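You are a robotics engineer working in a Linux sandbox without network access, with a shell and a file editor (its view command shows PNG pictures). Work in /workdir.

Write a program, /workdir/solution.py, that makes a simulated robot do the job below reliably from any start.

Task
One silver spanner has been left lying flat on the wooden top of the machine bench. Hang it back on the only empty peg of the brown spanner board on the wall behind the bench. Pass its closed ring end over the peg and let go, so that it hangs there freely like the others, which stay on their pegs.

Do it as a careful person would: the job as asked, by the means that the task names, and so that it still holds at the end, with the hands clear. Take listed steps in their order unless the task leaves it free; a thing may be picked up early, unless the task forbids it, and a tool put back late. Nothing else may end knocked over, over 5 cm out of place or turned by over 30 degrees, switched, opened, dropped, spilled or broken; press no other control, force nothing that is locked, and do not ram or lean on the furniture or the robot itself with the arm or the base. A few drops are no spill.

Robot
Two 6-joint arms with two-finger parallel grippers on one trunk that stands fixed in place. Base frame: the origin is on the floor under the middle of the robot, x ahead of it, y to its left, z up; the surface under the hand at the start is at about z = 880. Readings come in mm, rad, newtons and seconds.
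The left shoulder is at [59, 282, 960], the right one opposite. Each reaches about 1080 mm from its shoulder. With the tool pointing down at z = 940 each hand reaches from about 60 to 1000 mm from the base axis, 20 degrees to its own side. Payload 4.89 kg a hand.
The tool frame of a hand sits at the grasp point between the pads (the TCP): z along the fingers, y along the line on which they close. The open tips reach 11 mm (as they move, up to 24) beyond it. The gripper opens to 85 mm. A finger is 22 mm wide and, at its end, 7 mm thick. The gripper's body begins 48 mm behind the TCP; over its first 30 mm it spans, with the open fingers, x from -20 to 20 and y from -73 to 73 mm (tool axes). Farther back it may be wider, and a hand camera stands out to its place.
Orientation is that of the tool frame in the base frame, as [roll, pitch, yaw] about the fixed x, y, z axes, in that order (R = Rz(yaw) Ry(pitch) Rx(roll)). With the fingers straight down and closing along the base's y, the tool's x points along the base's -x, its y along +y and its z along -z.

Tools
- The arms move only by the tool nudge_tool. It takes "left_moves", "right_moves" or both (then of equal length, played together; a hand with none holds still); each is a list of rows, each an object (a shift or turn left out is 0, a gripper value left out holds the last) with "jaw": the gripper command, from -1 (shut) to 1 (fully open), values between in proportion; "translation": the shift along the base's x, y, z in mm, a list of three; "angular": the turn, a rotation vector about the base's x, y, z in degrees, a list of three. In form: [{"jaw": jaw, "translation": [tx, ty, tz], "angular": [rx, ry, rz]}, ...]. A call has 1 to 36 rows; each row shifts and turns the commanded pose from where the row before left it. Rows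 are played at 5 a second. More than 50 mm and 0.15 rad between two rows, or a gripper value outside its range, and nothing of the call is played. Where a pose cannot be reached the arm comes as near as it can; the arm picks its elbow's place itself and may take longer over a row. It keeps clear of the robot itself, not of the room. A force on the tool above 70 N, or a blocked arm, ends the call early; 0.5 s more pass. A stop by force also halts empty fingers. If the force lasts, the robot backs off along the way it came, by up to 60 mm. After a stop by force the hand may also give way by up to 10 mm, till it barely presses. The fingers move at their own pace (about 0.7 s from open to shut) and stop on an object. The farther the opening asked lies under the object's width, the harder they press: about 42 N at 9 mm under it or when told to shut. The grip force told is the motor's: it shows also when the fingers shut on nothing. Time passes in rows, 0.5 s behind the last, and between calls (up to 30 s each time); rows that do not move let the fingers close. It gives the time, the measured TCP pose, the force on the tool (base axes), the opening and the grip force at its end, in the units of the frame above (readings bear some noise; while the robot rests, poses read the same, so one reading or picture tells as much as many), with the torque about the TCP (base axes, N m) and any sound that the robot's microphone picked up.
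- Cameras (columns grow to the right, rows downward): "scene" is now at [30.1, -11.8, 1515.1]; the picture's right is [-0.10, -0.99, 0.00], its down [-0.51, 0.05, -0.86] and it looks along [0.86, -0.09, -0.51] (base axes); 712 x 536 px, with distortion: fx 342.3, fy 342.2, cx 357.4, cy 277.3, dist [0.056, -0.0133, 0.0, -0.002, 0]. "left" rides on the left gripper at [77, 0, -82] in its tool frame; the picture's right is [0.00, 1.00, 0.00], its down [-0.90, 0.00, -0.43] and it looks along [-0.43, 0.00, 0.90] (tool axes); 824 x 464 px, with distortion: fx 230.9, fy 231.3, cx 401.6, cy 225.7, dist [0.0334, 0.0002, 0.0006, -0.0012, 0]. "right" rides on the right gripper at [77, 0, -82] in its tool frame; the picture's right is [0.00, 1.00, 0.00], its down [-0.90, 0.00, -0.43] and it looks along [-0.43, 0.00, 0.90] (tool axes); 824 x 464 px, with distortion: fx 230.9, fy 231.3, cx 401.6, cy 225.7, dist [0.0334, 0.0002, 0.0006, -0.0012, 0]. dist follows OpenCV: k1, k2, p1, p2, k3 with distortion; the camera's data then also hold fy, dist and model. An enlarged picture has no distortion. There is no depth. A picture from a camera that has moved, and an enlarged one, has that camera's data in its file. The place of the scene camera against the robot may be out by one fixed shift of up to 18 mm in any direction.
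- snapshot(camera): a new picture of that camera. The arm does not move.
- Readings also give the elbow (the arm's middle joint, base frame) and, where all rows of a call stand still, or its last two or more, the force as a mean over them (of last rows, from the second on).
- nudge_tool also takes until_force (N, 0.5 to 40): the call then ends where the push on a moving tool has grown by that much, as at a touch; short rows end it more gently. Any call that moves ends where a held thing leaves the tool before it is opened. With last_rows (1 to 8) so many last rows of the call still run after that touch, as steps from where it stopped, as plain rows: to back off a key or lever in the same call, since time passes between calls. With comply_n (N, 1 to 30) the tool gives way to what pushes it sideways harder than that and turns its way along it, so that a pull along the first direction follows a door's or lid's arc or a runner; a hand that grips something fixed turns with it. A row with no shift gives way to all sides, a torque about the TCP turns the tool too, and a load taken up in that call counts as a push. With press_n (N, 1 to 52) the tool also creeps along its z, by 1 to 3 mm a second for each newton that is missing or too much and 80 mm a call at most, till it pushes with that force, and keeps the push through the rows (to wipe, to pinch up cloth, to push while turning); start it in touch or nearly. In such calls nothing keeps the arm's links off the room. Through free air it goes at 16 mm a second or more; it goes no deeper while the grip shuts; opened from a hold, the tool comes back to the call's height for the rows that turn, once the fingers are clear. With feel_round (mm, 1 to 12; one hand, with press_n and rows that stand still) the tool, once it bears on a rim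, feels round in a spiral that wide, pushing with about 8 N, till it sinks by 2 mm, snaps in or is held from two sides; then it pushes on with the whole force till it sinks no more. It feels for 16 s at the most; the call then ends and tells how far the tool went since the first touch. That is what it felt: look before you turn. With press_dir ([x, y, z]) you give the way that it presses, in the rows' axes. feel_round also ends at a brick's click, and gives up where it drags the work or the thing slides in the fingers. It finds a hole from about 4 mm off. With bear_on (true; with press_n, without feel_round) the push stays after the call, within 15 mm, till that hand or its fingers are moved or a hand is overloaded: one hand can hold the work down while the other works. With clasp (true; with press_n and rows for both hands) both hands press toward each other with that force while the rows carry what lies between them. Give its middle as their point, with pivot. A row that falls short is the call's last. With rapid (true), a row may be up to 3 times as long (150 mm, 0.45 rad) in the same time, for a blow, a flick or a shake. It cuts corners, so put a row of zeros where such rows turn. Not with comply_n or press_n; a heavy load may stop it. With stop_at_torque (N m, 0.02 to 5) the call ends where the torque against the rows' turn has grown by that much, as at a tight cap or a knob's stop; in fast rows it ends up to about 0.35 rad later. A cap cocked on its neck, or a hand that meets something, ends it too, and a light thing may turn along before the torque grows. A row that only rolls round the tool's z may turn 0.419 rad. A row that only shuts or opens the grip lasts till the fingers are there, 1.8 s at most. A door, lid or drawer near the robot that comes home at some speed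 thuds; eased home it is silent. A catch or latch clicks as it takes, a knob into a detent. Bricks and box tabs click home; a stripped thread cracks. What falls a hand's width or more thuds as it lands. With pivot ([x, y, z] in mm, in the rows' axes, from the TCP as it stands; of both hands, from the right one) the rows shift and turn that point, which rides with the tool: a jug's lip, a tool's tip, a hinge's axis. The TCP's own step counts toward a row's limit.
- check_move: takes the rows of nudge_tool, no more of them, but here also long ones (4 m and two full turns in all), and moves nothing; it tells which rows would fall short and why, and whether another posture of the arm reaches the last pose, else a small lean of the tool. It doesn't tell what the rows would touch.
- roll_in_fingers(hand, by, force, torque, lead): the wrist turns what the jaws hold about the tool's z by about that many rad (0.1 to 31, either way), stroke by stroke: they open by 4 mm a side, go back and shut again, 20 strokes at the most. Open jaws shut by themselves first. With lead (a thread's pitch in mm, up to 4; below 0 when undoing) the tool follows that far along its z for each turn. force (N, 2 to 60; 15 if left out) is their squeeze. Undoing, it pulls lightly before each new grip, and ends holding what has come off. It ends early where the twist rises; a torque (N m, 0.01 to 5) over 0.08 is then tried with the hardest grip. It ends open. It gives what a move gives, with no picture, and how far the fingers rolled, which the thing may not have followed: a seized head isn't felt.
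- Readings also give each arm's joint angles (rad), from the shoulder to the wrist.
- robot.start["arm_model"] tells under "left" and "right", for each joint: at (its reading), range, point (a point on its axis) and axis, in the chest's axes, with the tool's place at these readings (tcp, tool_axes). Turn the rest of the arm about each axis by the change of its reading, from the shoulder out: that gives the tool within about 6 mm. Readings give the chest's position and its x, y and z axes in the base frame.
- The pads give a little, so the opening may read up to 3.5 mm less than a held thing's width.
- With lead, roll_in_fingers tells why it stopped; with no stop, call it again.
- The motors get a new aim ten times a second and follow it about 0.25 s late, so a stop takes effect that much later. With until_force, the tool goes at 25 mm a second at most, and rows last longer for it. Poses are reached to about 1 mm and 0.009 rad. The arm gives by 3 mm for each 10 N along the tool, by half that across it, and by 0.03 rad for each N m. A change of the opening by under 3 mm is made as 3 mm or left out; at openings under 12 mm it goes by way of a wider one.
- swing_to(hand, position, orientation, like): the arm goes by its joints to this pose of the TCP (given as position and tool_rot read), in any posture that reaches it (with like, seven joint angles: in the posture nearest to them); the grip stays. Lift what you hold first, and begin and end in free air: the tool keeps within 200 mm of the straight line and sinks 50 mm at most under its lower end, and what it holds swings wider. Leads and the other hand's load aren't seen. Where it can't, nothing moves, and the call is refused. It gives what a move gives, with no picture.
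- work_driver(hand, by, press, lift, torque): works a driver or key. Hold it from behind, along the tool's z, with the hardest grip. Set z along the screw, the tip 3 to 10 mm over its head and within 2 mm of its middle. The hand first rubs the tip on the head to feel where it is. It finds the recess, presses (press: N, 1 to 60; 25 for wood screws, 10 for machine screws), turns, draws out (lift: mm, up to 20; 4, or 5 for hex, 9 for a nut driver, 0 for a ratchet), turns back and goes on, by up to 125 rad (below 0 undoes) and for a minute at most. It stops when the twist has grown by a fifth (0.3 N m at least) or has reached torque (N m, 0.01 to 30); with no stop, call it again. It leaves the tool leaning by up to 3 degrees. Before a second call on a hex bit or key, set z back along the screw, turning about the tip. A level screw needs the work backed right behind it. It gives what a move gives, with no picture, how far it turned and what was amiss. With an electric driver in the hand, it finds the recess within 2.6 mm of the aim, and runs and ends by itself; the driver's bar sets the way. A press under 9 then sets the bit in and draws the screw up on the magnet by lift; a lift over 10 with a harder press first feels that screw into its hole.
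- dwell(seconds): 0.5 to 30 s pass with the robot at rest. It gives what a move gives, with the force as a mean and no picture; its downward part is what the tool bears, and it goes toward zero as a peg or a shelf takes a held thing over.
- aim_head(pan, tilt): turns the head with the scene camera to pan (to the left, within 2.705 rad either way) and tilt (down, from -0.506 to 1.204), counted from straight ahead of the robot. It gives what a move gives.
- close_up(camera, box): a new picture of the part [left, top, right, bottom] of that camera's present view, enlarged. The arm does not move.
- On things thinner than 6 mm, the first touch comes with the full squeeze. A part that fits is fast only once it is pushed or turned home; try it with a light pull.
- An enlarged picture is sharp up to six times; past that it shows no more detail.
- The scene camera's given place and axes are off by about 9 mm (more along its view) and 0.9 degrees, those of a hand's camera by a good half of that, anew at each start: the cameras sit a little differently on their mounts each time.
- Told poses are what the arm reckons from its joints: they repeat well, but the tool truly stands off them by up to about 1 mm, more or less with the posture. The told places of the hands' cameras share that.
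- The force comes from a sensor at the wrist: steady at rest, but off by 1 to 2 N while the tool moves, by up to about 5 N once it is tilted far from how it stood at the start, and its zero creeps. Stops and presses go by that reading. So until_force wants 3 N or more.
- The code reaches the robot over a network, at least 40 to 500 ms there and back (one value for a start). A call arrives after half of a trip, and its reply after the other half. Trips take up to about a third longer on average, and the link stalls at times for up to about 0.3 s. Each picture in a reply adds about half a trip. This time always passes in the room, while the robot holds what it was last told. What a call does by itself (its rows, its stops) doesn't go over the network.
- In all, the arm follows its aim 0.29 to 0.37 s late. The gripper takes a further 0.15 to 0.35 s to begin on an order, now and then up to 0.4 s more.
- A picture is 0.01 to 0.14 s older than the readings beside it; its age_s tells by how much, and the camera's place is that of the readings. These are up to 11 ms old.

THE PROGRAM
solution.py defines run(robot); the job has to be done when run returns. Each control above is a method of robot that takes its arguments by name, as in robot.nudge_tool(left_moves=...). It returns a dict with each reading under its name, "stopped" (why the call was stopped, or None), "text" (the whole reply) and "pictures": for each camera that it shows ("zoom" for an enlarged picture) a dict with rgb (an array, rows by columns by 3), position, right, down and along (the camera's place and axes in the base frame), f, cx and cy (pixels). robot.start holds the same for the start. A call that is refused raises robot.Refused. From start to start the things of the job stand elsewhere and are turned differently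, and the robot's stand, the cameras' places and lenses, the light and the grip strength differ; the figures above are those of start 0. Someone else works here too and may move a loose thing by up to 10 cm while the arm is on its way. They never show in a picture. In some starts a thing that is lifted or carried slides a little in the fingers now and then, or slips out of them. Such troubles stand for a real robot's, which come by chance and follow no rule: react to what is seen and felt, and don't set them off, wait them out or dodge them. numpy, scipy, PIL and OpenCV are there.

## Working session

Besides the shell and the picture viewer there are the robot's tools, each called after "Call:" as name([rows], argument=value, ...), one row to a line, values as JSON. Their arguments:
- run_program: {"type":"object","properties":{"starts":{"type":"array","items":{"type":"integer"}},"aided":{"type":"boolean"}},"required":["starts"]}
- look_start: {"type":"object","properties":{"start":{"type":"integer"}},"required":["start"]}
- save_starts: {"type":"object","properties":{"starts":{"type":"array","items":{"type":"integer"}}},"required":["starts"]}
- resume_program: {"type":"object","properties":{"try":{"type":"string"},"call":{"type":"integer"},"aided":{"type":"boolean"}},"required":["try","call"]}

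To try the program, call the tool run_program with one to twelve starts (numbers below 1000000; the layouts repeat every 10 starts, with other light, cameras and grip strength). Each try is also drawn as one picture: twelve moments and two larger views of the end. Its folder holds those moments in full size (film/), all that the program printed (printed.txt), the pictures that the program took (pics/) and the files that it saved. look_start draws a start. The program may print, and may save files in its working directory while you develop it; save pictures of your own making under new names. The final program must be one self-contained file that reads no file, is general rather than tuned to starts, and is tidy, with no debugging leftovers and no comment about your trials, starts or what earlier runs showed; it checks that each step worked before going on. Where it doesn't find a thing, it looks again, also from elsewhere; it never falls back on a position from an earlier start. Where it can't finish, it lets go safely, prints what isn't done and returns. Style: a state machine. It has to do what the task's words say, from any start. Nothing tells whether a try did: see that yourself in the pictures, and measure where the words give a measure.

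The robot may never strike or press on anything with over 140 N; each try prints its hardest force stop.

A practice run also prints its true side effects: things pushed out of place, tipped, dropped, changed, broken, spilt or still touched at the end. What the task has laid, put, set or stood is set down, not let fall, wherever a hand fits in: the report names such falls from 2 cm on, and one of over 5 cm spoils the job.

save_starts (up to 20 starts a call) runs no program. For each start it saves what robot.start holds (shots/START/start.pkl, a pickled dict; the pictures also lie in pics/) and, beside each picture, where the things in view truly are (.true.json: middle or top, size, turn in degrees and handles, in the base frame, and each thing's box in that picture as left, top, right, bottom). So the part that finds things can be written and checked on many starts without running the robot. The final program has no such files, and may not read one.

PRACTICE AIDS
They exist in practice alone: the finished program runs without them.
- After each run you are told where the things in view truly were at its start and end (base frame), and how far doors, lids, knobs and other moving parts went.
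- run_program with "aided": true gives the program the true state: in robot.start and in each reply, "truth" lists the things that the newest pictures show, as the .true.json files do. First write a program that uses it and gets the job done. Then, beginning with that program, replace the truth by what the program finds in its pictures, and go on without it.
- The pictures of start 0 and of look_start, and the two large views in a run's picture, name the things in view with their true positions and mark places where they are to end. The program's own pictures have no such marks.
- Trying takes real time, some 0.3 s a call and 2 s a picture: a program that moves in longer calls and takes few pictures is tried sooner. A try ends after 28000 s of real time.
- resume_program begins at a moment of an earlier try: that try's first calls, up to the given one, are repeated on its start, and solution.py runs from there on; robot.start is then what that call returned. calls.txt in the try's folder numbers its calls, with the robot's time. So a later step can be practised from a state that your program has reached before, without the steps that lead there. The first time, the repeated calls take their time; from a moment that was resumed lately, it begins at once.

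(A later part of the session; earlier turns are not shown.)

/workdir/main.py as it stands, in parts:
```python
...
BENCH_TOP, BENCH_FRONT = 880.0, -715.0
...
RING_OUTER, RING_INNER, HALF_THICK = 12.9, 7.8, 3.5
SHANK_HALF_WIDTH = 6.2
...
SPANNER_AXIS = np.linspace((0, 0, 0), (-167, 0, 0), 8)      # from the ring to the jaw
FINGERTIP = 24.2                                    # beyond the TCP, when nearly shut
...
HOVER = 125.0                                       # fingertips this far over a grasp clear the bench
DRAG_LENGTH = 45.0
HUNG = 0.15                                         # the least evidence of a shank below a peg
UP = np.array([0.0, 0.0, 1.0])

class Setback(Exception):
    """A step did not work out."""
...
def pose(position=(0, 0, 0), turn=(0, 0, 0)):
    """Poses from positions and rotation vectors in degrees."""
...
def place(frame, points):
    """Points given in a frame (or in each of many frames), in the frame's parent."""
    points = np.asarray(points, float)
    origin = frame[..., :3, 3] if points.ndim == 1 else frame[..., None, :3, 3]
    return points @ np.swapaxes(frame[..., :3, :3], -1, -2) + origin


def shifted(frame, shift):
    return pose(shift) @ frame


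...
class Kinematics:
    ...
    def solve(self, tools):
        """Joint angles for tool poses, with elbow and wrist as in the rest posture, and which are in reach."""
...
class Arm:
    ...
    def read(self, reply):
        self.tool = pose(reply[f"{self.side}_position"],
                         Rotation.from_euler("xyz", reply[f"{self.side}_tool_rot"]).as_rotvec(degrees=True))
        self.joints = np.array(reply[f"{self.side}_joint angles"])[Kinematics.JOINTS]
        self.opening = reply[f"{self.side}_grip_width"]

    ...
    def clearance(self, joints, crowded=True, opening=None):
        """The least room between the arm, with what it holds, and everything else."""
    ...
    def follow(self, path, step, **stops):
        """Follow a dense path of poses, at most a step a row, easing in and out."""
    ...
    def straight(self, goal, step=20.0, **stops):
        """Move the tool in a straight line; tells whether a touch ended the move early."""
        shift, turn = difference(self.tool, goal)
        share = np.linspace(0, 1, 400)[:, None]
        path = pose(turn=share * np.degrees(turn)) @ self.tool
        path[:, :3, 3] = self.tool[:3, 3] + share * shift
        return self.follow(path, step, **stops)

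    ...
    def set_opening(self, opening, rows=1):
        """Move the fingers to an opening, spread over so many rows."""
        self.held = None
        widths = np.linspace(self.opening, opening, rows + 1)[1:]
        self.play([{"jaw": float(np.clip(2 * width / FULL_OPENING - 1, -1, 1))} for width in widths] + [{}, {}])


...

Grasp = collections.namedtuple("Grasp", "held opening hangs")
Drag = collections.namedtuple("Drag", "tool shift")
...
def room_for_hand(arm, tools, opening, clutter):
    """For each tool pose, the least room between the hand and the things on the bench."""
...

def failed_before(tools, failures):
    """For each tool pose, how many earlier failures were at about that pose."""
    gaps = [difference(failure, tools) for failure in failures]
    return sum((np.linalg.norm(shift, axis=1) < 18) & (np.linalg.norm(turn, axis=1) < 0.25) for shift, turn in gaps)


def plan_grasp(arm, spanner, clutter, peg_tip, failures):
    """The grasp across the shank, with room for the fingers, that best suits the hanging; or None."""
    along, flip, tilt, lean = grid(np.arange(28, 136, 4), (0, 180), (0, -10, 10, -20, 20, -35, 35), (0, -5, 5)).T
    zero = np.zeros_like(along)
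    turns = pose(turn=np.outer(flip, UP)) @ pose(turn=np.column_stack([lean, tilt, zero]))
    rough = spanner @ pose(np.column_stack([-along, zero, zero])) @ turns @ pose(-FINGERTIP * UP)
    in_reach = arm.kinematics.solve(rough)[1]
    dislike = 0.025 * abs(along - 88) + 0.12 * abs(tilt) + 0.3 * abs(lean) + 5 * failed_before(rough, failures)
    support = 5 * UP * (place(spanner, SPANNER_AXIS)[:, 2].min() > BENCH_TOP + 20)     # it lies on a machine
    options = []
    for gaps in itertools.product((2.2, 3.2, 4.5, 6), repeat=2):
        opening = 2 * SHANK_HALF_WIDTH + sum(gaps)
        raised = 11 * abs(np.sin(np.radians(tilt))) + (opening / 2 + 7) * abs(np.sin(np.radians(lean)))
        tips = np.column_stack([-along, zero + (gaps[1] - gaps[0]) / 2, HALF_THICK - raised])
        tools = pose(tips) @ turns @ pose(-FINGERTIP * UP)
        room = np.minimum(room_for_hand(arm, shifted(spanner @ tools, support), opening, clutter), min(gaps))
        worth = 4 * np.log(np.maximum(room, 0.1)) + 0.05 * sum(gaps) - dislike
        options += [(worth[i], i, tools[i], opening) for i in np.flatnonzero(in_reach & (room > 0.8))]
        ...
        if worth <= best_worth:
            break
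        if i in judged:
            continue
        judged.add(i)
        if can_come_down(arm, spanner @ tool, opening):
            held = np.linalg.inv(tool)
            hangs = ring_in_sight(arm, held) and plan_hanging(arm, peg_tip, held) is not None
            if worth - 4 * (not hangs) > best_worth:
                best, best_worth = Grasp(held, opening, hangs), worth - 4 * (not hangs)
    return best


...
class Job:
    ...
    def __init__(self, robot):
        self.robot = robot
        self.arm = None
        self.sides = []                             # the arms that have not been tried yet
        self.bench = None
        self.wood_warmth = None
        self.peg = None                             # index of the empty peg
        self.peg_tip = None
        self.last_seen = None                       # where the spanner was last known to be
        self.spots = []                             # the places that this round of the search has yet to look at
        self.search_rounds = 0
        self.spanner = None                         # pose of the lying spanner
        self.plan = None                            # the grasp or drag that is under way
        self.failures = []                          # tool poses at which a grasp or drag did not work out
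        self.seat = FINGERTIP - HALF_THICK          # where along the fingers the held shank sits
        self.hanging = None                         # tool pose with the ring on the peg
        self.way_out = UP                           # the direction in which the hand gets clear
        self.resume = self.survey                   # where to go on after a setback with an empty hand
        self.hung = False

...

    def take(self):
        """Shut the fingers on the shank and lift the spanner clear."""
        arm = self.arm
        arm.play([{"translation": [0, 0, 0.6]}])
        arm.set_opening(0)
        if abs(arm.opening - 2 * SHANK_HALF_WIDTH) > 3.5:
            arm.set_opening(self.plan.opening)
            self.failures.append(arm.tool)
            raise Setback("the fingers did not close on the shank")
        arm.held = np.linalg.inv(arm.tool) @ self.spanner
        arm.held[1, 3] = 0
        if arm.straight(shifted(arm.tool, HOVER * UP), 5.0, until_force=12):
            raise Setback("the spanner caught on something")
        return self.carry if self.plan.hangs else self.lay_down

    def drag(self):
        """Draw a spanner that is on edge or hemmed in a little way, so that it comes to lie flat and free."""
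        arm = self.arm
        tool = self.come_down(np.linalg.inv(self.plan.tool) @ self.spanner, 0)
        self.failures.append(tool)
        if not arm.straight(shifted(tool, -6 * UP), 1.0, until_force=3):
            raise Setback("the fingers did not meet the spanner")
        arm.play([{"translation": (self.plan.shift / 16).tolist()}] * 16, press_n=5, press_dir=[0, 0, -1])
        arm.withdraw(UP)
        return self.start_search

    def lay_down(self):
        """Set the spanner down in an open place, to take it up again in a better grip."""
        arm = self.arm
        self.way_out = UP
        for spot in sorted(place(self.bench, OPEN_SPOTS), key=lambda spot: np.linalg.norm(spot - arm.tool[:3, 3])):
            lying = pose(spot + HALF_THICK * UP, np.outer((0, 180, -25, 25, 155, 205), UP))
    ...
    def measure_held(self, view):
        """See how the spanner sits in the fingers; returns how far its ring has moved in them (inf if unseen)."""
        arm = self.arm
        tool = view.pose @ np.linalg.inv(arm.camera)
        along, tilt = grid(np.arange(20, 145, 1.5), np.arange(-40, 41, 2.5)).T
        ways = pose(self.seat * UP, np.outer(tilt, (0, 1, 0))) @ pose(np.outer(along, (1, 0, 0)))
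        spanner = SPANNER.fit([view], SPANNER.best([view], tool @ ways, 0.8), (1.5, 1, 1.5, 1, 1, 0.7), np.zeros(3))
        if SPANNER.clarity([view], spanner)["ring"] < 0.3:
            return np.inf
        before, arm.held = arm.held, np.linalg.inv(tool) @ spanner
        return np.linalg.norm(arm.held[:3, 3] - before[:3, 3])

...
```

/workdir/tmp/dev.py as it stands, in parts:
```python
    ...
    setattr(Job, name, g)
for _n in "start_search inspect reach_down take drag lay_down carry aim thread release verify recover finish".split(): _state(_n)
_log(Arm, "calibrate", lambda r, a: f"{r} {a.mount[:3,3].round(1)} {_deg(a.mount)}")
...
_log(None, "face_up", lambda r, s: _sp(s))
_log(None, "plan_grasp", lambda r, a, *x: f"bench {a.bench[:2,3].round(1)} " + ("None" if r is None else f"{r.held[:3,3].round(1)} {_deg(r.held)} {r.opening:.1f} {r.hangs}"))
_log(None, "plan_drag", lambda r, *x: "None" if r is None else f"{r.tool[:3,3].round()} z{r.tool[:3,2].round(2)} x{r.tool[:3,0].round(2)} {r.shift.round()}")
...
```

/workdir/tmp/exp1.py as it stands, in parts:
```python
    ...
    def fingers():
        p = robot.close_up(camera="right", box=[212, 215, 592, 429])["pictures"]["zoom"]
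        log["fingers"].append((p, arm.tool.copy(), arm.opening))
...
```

View /workdir/tmp/m.png

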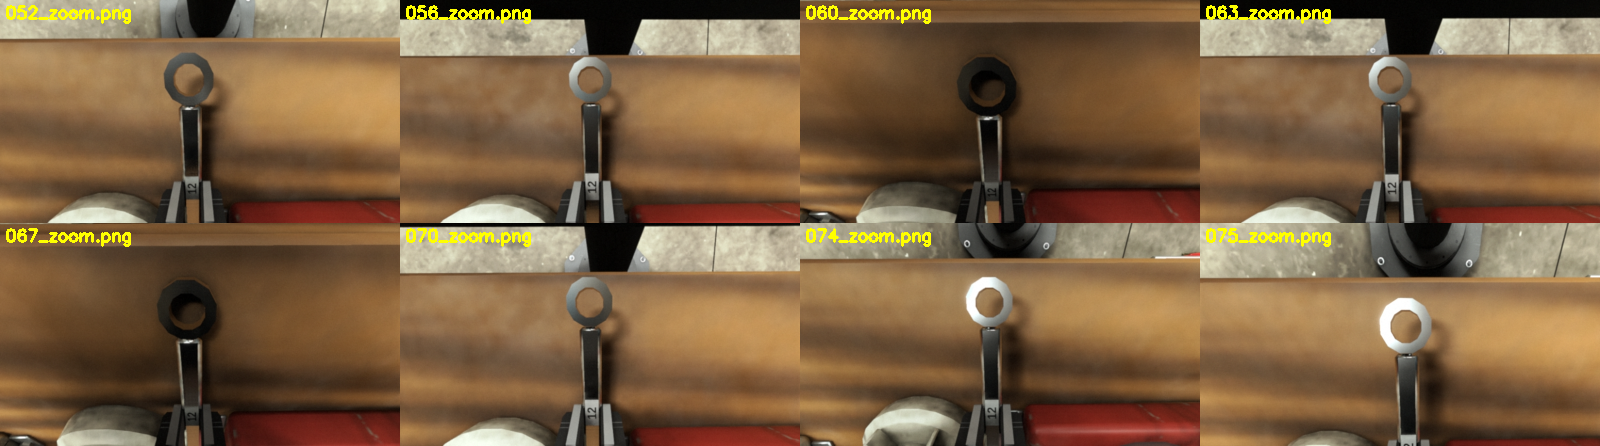

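```bash
cd /workdir && python3 - <<'E'
s=open('main.py').read()
def rep(a,b):
    global s
    assert s.count(a)==1,(s.count(a),a)
    s=s.replace(a,b)
rep('"held opening hangs")','"held opening hangs rocks")')
rep("DRAG_LENGTH = 45.0\n","DRAG_LENGTH = 45.0\nROCK_HEIGHT, ROCKS = 8.0, 6                         # fingertips over the bench, and rocks to and fro\n")
rep('''def failed_before(''','''def rocked(tool, angles):
    """The poses of a hand raised a little from a grasp and rocked about its fingertips, along the shank."""
    turns = pose(FINGERTIP * UP, np.outer(angles, (0, 1, 0))) @ pose(-FINGERTIP * UP)
    return shifted(tool @ turns, ROCK_HEIGHT * UP)


def rocking_range(arm, tool, clutter):
    """The angles between which there is room to rock the hand at this grasp, or None."""
    limits = []
    for angles in (np.arange(0, -27, -2), np.arange(0, 27, 2)):
        tools = rocked(tool, angles)
        joints, in_reach = arm.kinematics.solve(tools)
        room = np.minimum(room_for_hand(arm, tools, 2 * SHANK_HALF_WIDTH, clutter),
                          arm.clearance(joints, crowded=False, opening=2 * SHANK_HALF_WIDTH))
        limits.append(angles[max(np.logical_and.accumulate(in_reach & (room > 3)).sum() - 2, 0)])
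    return limits if limits[0] <= -12 and limits[1] >= 12 and limits[1] - limits[0] >= 32 else None


def failed_before(''')
rep('''            if worth - 4 * (not hangs) > best_worth:
                best, best_worth = Grasp(held, opening, hangs), worth - 4 * (not hangs)
''','''            rocks = rocking_range(arm, spanner @ tool, clutter) if flat and tilt[i] == 0 else None
            worth -= 4 * (not hangs) + 2 * (flat and rocks is None)
            if worth > best_worth:
                best, best_worth = Grasp(held, opening, hangs, rocks), worth
''')
rep('''    support = 5 * UP * (place(spanner, SPANNER_AXIS)[:, 2].min() > BENCH_TOP + 20)     # it lies on a machine
''','''    heights = place(spanner, SPANNER_AXIS)[:, 2] - BENCH_TOP
    flat, support = heights.max() < 2 * HALF_THICK, 5 * UP * (heights.min() > 20)      # or it lies on a machine
''')
a=s.index("    def take(self):"); b=s.index("    def drag(self):")
s=s[:a]+'''    def take(self):
        """Shut the fingers on the shank."""
        arm = self.arm
        arm.set_opening(0)
        if abs(arm.opening - 2 * SHANK_HALF_WIDTH) > 3.5:
            arm.set_opening(self.plan.opening)
            self.failures.append(arm.tool)
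            raise Setback("the fingers did not close on the shank")
        arm.held = np.linalg.inv(arm.tool) @ self.spanner
        arm.held[1, 3] = 0
        self.shank_depth = FINGERTIP - HALF_THICK
        return self.lift if self.plan.rocks is None else self.seat

    def seat(self):
        """Rock the hand, so that the spanner's ends bear on the bench in turn and work it deeper into the fingers."""
        arm, grasp = self.arm, self.arm.tool
        turning_points = [0, *self.plan.rocks * ROCKS, -11, 0]
        angles = np.concatenate([np.linspace(a, b, 100) for a, b in zip(turning_points, turning_points[1:])])
        arm.straight(rocked(grasp, [0])[0], 4.0)
        arm.follow(rocked(grasp, angles), 10.0)
        self.shank_depth -= 9
        arm.held[2, 3] = self.shank_depth
        return self.lift

    def lift(self):
        """Raise the spanner clear of the things on the bench."""
        if self.arm.straight(shifted(self.arm.tool, HOVER * UP), 5.0, until_force=12):
            raise Setback("the spanner caught on something")
        return self.carry if self.plan.hangs else self.lay_down

'''+s[b:]
rep("self.seat = FINGERTIP - HALF_THICK          # where","self.shank_depth = None                     # where")
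rep("pose(self.seat * UP,","pose(self.shank_depth * UP,")
open('main.py','w').write(s)
d=open('tmp/dev.py').read()
d=d.replace("take drag","take seat lift drag").replace("{r.opening:.1f} {r.hangs}","{r.opening:.1f} {r.hangs} {r.rocks and [int(v) for v in r.rocks]}")
open('tmp/dev.py','w').write(d)
E
cat main.py tmp/dev.py > solution.py
```

```text
(no output)
```

Call:
run_program(starts=[2,9])

```text
start 2: the program ran to its end; ended at 368 s after 132 calls; force stops 0; side effects: none; picture: runs/016_start2/film.png
truly, at the start (base frame, mm): spanner middle [368.0, -50.0, 883.0], turned 90.0 degrees; seventh spanner peg top [963.0, -115.0, 1547.0], turned -90.0 degrees; ultrasonic bath lid middle [538.0, -400.0, 1078.0], turned to -0.0 degrees (shut 0.0, open 100.0); arbor press ram middle [490.0, 80.0, 1175.0], slid to 0.0 (shut 0.0, open 78.0); drill quill middle [510.0, 580.0, 1253.0], slid to -0.0 (shut 0.0, open 70.0); drill guard middle [445.0, 580.0, 1215.0], turned to 0.0 degrees (shut 0.0, open 110.0); arbor press lever middle [612.0, 12.0, 1342.0], turned to 0.0 degrees (shut 0.0, open 124.0); ultrasonic bath switch middle [424.0, -280.0, 919.0], turned to -25.0 degrees (shut -25.0, open 25.0); ultrasonic timer dial middle [429.0, -345.0, 920.0], turned to -0.0 degrees (shut 0.0, open 60.0); cream case bearing middle [424.0, -120.0, 958.0], slid to 0.0 (shut 0.0, open 10.0); ultrasonic start button middle [432.0, -410.0, 935.0], slid to -0.0 (shut 0.0, open 5.0); drilled mounting plate middle [480.0, 380.0, 886.0], turned 78.0 degrees; crankcase half middle [424.0, -120.0, 917.0], turned 90.0 degrees; shop rag middle [728.0, 342.0, 881.0], its own corners [[827.0, 238.0, 881.0], [833.0, 436.0, 881.0], [634.0, 442.0, 881.0], [628.0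, 245.0, 881.0]], 100% lying open; greasy bearing middle [350.0, -500.0, 885.0], turned 90.0 degrees
truly, at the end (base frame, mm): spanner middle [961.0, -115.0, 1455.0], turned -90.0 degrees; seventh spanner peg top [963.0, -115.0, 1547.0], turned -90.0 degrees; ultrasonic bath lid middle [538.0, -400.0, 1078.0], turned to -0.0 degrees (shut 0.0, open 100.0); arbor press ram middle [490.0, 80.0, 1175.0], slid to 0.0 (shut 0.0, open 78.0); drill quill middle [510.0, 580.0, 1253.0], slid to -0.0 (shut 0.0, open 70.0); drill guard middle [445.0, 580.0, 1215.0], turned to 0.0 degrees (shut 0.0, open 110.0); arbor press lever middle [612.0, 12.0, 1342.0], turned to 0.0 degrees (shut 0.0, open 124.0); ultrasonic bath switch middle [424.0, -280.0, 919.0], turned to -25.0 degrees (shut -25.0, open 25.0); ultrasonic timer dial middle [429.0, -345.0, 920.0], turned to -0.0 degrees (shut 0.0, open 60.0); cream case bearing middle [424.0, -120.0, 958.0], slid to 0.0 (shut 0.0, open 10.0); ultrasonic start button middle [432.0, -410.0, 935.0], slid to -0.0 (shut 0.0, open 5.0); drilled mounting plate middle [480.0, 380.0, 886.0], turned 78.0 degrees; crankcase half middle [424.0, -120.0, 917.0], turned 90.0 degrees; shop rag middle [728.0, 342.0, 881.0], its own corners [[827.0, 238.0, 881.0], [833.0, 436.0, 881.0], [634.0, 442.0, 881.0], [628.0, 245.0, 881.0]], 100% lying open; greasy bearing middle [350.0, -500.0, 885.0], turned 90.0 degrees
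truly, parts that move: ultrasonic bath lid turns from 0 (shut) to 100 (open) degrees: -0 at the start, -0 to -0 on the way, -0 at the end; arbor press ram slides from 0 (shut) to 78 (open) mm: 0 at the start, 0 to 0 on the way, 0 at the end; drill quill slides from 0 (shut) to 70 (open) mm: -0 at the start, -0 to -0 on the way, -0 at the end; drill guard turns from 0 (shut) to 110 (open) degrees: 0 at the start, 0 to 0 on the way, 0 at the end; arbor press lever turns from 0 (shut) to 124 (open) degrees: 0 at the start, 0 to 0 on the way, 0 at the end; ultrasonic bath switch turns from -25 (shut) to 25 (open) degrees: -25 at the start, -25 to -25 on the way, -25 at the end; ultrasonic timer dial turns from 0 (shut) to 60 (open) degrees: -0 at the start, -0 to -0 on the way, -0 at the end; cream case bearing slides from 0 (shut) to 10 (open) mm: 0 at the start, 0 to 0 on the way, 0 at the end
    calibrate True [-2.   1.8 -4.8] [0.3 0.2 0.3] (1.0s)
    read_board [989.   98.8] -0.0 peg 6 (0.3s)
START_SEARCH     detect_spanner 3 [ 429. -101.  880.] -> [367.  -50.2 881.9] x[-1.  0.  0.] roll -3 [0.74 0.7  0.54 0.64] (9.5s)
INSPECT     face_up [367.3 -50.5 882.9] x[-1.    0.    0.01] roll -0 (0.0s)
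    plan_grasp bench [988.3  99.3] [56.   0.  20.7] [0. 0. 0.] 24.4 True [-12, 20] (2.1s)
REACH_DOWN     come_down [367.3 -49.9 879. ] x[-1.  0.  0.] roll 0 (0.3s)
reach_down: the fingers came down on something
RECOVER     recover tool [ 340.  -50. 1023.] w 24.8 last [367. -50. 882.] (0.0s)
START_SEARCH     detect_spanner 3 [367. -50. 880.] -> [367.2 -50.  882.5] x[-1.    0.    0.01] roll 2 [0.65 0.61 0.6  0.48] (10.7s)
INSPECT     face_up [367.5 -50.5 882.4] x[-1.    0.    0.01] roll -0 (0.0s)
    plan_grasp bench [988.1  99.2] [72.   0.  20.7] [0. 0. 0.] 24.4 True None (4.3s)
REACH_DOWN     come_down [366.9 -49.9 883. ] x[-1. -0.  0.] roll 0 (0.3s)
TAKE LIFT lift: the spanner has slipped in the fingers
RECOVER     recover tool [ 356.  -50. 1023.] w 0.0 last [366. -50. 912.] (0.0s)
START_SEARCH     detect_spanner 3 [366. -50. 880.] -> [366.1 -50.3 882.4] x[-1.    0.01  0.01] roll 1 [0.65 0.63 0.51 0.48] (8.7s)
INSPECT     face_up [366.5 -50.5 882.3] x[-1.    0.01  0.01] roll -0 (0.0s)
    plan_grasp bench [987.9  99.9] [76.   0.  20.7] [0. 0. 0.] 24.4 True None (4.4s)
REACH_DOWN     come_down [365.9 -50.1 883.1] x[-1.  0.  0.] roll 0 (0.3s)
TAKE LIFT CARRY     measure_held 1.4 [75.6  0.1 22.8] [1.1 1.3 0.2] [0.71 0.49] (0.2s)
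AIM     meet [ 938.4 -115.8 1548.7] 0.01 (0.0s)
    measure_held 3.6 [72.   0.1 23.7] [-0.1 -2.3  0.6] [0.61 0.28] (0.2s)
aim: the spanner has moved in the fingers
RECOVER     recover tool [ 862.  -98. 1484.] w 12.7 last [366. -50. 882.] (0.0s)
CARRY     measure_held 0.1 [72.1  0.1 23.7] [-0.9  0.5 -0.4] [0.65 0.44] (0.2s)
AIM     meet [ 939.  -115.7 1548.6] 0.04 (0.0s)
    measure_held 0.1 [72.1  0.1 23.7] [-0.6 -0.9 -0.3] [0.58 0.33] (0.2s)
THREAD     measure_held 0.3 [72.   0.1 23.4] [-0.3 -1.8 -0.2] [0.6  0.32] (0.3s)
RELEASE VERIFY FINISH RECOVER Done: the spanner hangs on its peg.

start 9: the program ran to its end; ended at 514 s after 165 calls; force stops 0; side effects: none; picture: runs/016_start9/film.png
truly, at the start (base frame, mm): spanner middle [397.0, -63.0, 883.0], turned 76.0 degrees; seventh spanner peg top [963.0, -115.0, 1547.0], turned -90.0 degrees; ultrasonic bath lid middle [538.0, -400.0, 1078.0], turned to -0.0 degrees (shut 0.0, open 100.0); arbor press ram middle [490.0, 80.0, 1175.0], slid to 0.0 (shut 0.0, open 78.0); drill quill middle [510.0, 580.0, 1253.0], slid to -0.0 (shut 0.0, open 70.0); drill guard middle [445.0, 580.0, 1215.0], turned to 0.0 degrees (shut 0.0, open 110.0); arbor press lever middle [612.0, 12.0, 1342.0], turned to 0.0 degrees (shut 0.0, open 124.0); ultrasonic bath switch middle [424.0, -280.0, 919.0], turned to -25.0 degrees (shut -25.0, open 25.0); ultrasonic timer dial middle [429.0, -345.0, 920.0], turned to -0.0 degrees (shut 0.0, open 60.0); cream case bearing middle [598.0, -120.0, 958.0], slid to 0.0 (shut 0.0, open 10.0); ultrasonic start button middle [432.0, -410.0, 935.0], slid to -0.0 (shut 0.0, open 5.0); drilled mounting plate middle [480.0, 380.0, 886.0], turned 78.0 degrees; crankcase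 half middle [598.0, -120.0, 917.0], turned 90.0 degrees; shop rag middle [728.0, 342.0, 881.0], its own corners [[827.0, 238.0, 881.0], [833.0, 436.0, 881.0], [634.0, 442.0, 881.0], [628.0, 245.0, 881.0]], 100% lying open; greasy bearing middle [350.0, -500.0, 885.0], turned 90.0 degrees
truly, at the end (base frame, mm): spanner middle [969.0, -115.0, 1454.0], turned -100.0 degrees; seventh spanner peg top [963.0, -115.0, 1547.0], turned -90.0 degrees; ultrasonic bath lid middle [538.0, -400.0, 1078.0], turned to -0.0 degrees (shut 0.0, open 100.0); arbor press ram middle [490.0, 80.0, 1175.0], slid to 0.0 (shut 0.0, open 78.0); drill quill middle [510.0, 580.0, 1253.0], slid to -0.0 (shut 0.0, open 70.0); drill guard middle [445.0, 580.0, 1215.0], turned to 0.0 degrees (shut 0.0, open 110.0); arbor press lever middle [612.0, 12.0, 1342.0], turned to 0.0 degrees (shut 0.0, open 124.0); ultrasonic bath switch middle [424.0, -280.0, 919.0], turned to -25.0 degrees (shut -25.0, open 25.0); ultrasonic timer dial middle [429.0, -345.0, 920.0], turned to -0.0 degrees (shut 0.0, open 60.0); cream case bearing middle [598.0, -120.0, 958.0], slid to 0.0 (shut 0.0, open 10.0); ultrasonic start button middle [432.0, -410.0, 935.0], slid to -0.0 (shut 0.0, open 5.0); drilled mounting plate middle [480.0, 380.0, 886.0], turned 78.0 degrees; crankcase half middle [598.0, -120.0, 917.0], turned 90.0 degrees; shop rag middle [728.0, 342.0, 881.0], its own corners [[827.0, 238.0, 881.0], [833.0, 436.0, 881.0], [634.0, 442.0, 881.0], [628.0, 245.0, 881.0]], 100% lying open; greasy bearing middle [350.0, -500.0, 885.0], turned 90.0 degrees
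truly, parts that move: ultrasonic bath lid turns from 0 (shut) to 100 (open) degrees: -0 at the start, -0 to -0 on the way, -0 at the end; arbor press ram slides from 0 (shut) to 78 (open) mm: 0 at the start, 0 to 0 on the way, 0 at the end; drill quill slides from 0 (shut) to 70 (open) mm: -0 at the start, -0 to -0 on the way, -0 at the end; drill guard turns from 0 (shut) to 110 (open) degrees: 0 at the start, 0 to 0 on the way, 0 at the end; arbor press lever turns from 0 (shut) to 124 (open) degrees: 0 at the start, 0 to 0 on the way, 0 at the end; ultrasonic bath switch turns from -25 (shut) to 25 (open) degrees: -25 at the start, -25 to -25 on the way, -25 at the end; ultrasonic timer dial turns from 0 (shut) to 60 (open) degrees: -0 at the start, -0 to -0 on the way, -0 at the end; cream case bearing slides from 0 (shut) to 10 (open) mm: 0 at the start, 0 to 0 on the way, 0 at the end
    calibrate True [4.1 0.8 8.3] [ 0.  -0.   0.2] (0.9s)
    read_board [990.1  98.8] -0.2 peg 6 (0.3s)
START_SEARCH     detect_spanner 3 [429. -99. 880.] -> [396.1 -63.9 882.8] x[-0.97  0.25  0.02] roll -1 [0.72 0.63 0.59 0.56] (9.7s)
INSPECT     face_up [395.9 -62.7 883.2] x[-0.97  0.25  0.01] roll 0 (0.0s)
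    plan_grasp bench [988.1  97.5] [76.   0.  20.7] [0. 0. 0.] 24.4 True [-12, 24] (1.1s)
REACH_DOWN     come_down [396.5 -63.1 882.8] x[-0.97  0.25  0.  ] roll 0 (0.3s)
TAKE SEAT seat: the spanner has slipped in the fingers
RECOVER     recover tool [ 389.  -61. 1022.] w 0.0 last [396. -63. 890.] (0.0s)
START_SEARCH     detect_spanner 3 [396. -63. 880.] -> [395.8 -63.4 882.6] x[-0.97  0.25  0.03] roll -2 [0.67 0.58 0.5  0.36] (8.5s)
INSPECT     face_up [395.7 -62.2 882.6] x[-0.97  0.25  0.02] roll 1 (0.0s)
    plan_grasp bench [987.8  97.8] [76.   0.  20.7] [0. 0. 0.] 24.4 True [-12, 24] (0.9s)
REACH_DOWN     come_down [396.1 -62.5 882.8] x[-0.97  0.25  0.  ] roll 0 (0.3s)
TAKE SEAT LIFT lift: the spanner has slipped in the fingers
RECOVER     recover tool [ 389.  -62. 1021.] w 0.0 last [396. -63. 949.] (0.0s)
START_SEARCH     detect_spanner 3 [396. -63. 880.] -> [392.9 -59.8 882.9] x[-0.95  0.31  0.02] roll 2 [0.65 0.59 0.45 0.35] (8.2s)
INSPECT     face_up [392.4 -58.7 882.7] x[-0.95  0.31  0.01] roll -1 (0.0s)
    plan_grasp bench [987.9  97.6] [76.   0.  20.7] [0. 0. 0.] 24.4 True [-12, 24] (0.9s)
REACH_DOWN     come_down [393.2 -59.3 882.9] x[-0.95  0.31  0.  ] roll 0 (0.3s)
TAKE SEAT LIFT lift: the spanner has slipped in the fingers
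RECOVER     recover tool [ 386.  -57. 1028.] w 0.0 last [393. -59. 926.] (0.0s)
START_SEARCH     detect_spanner 3 [393. -59. 880.] -> [391.8 -58.4 882.7] x[-0.93  0.38  0.02] roll 3 [0.66 0.6  0.48 0.4 ] (6.9s)
INSPECT     face_up [391.4 -57.5 882.5] x[-0.93  0.38  0.02] roll -1 (0.0s)
    plan_grasp bench [987.7  97.6] [76.   0.  20.7] [0. 0. 0.] 24.4 True [-12, 24] (0.9s)
REACH_DOWN     come_down [392.  -57.8 883. ] x[-0.93  0.38  0.  ] roll 0 (0.4s)
TAKE SEAT LIFT CARRY     measure_held 8.1 [76.1 -0.1 19.8] [-0.2 -5.3 -0. ] [0.64 0.4 ] (0.2s)
AIM     meet [ 939.8 -115.1 1547.2] 0.20 (0.0s)
    measure_held 0.3 [75.9  0.1 19.6] [-0.4 -7.  -0.4] [0.54 0.31] (0.2s)
THREAD     measure_held 0.3 [76.   0.1 20. ] [ 0.6 -6.1 -0.1] [0.53 0.28] (0.2s)
RELEASE VERIFY FINISH RECOVER Done: the spanner hangs on its peg.
```

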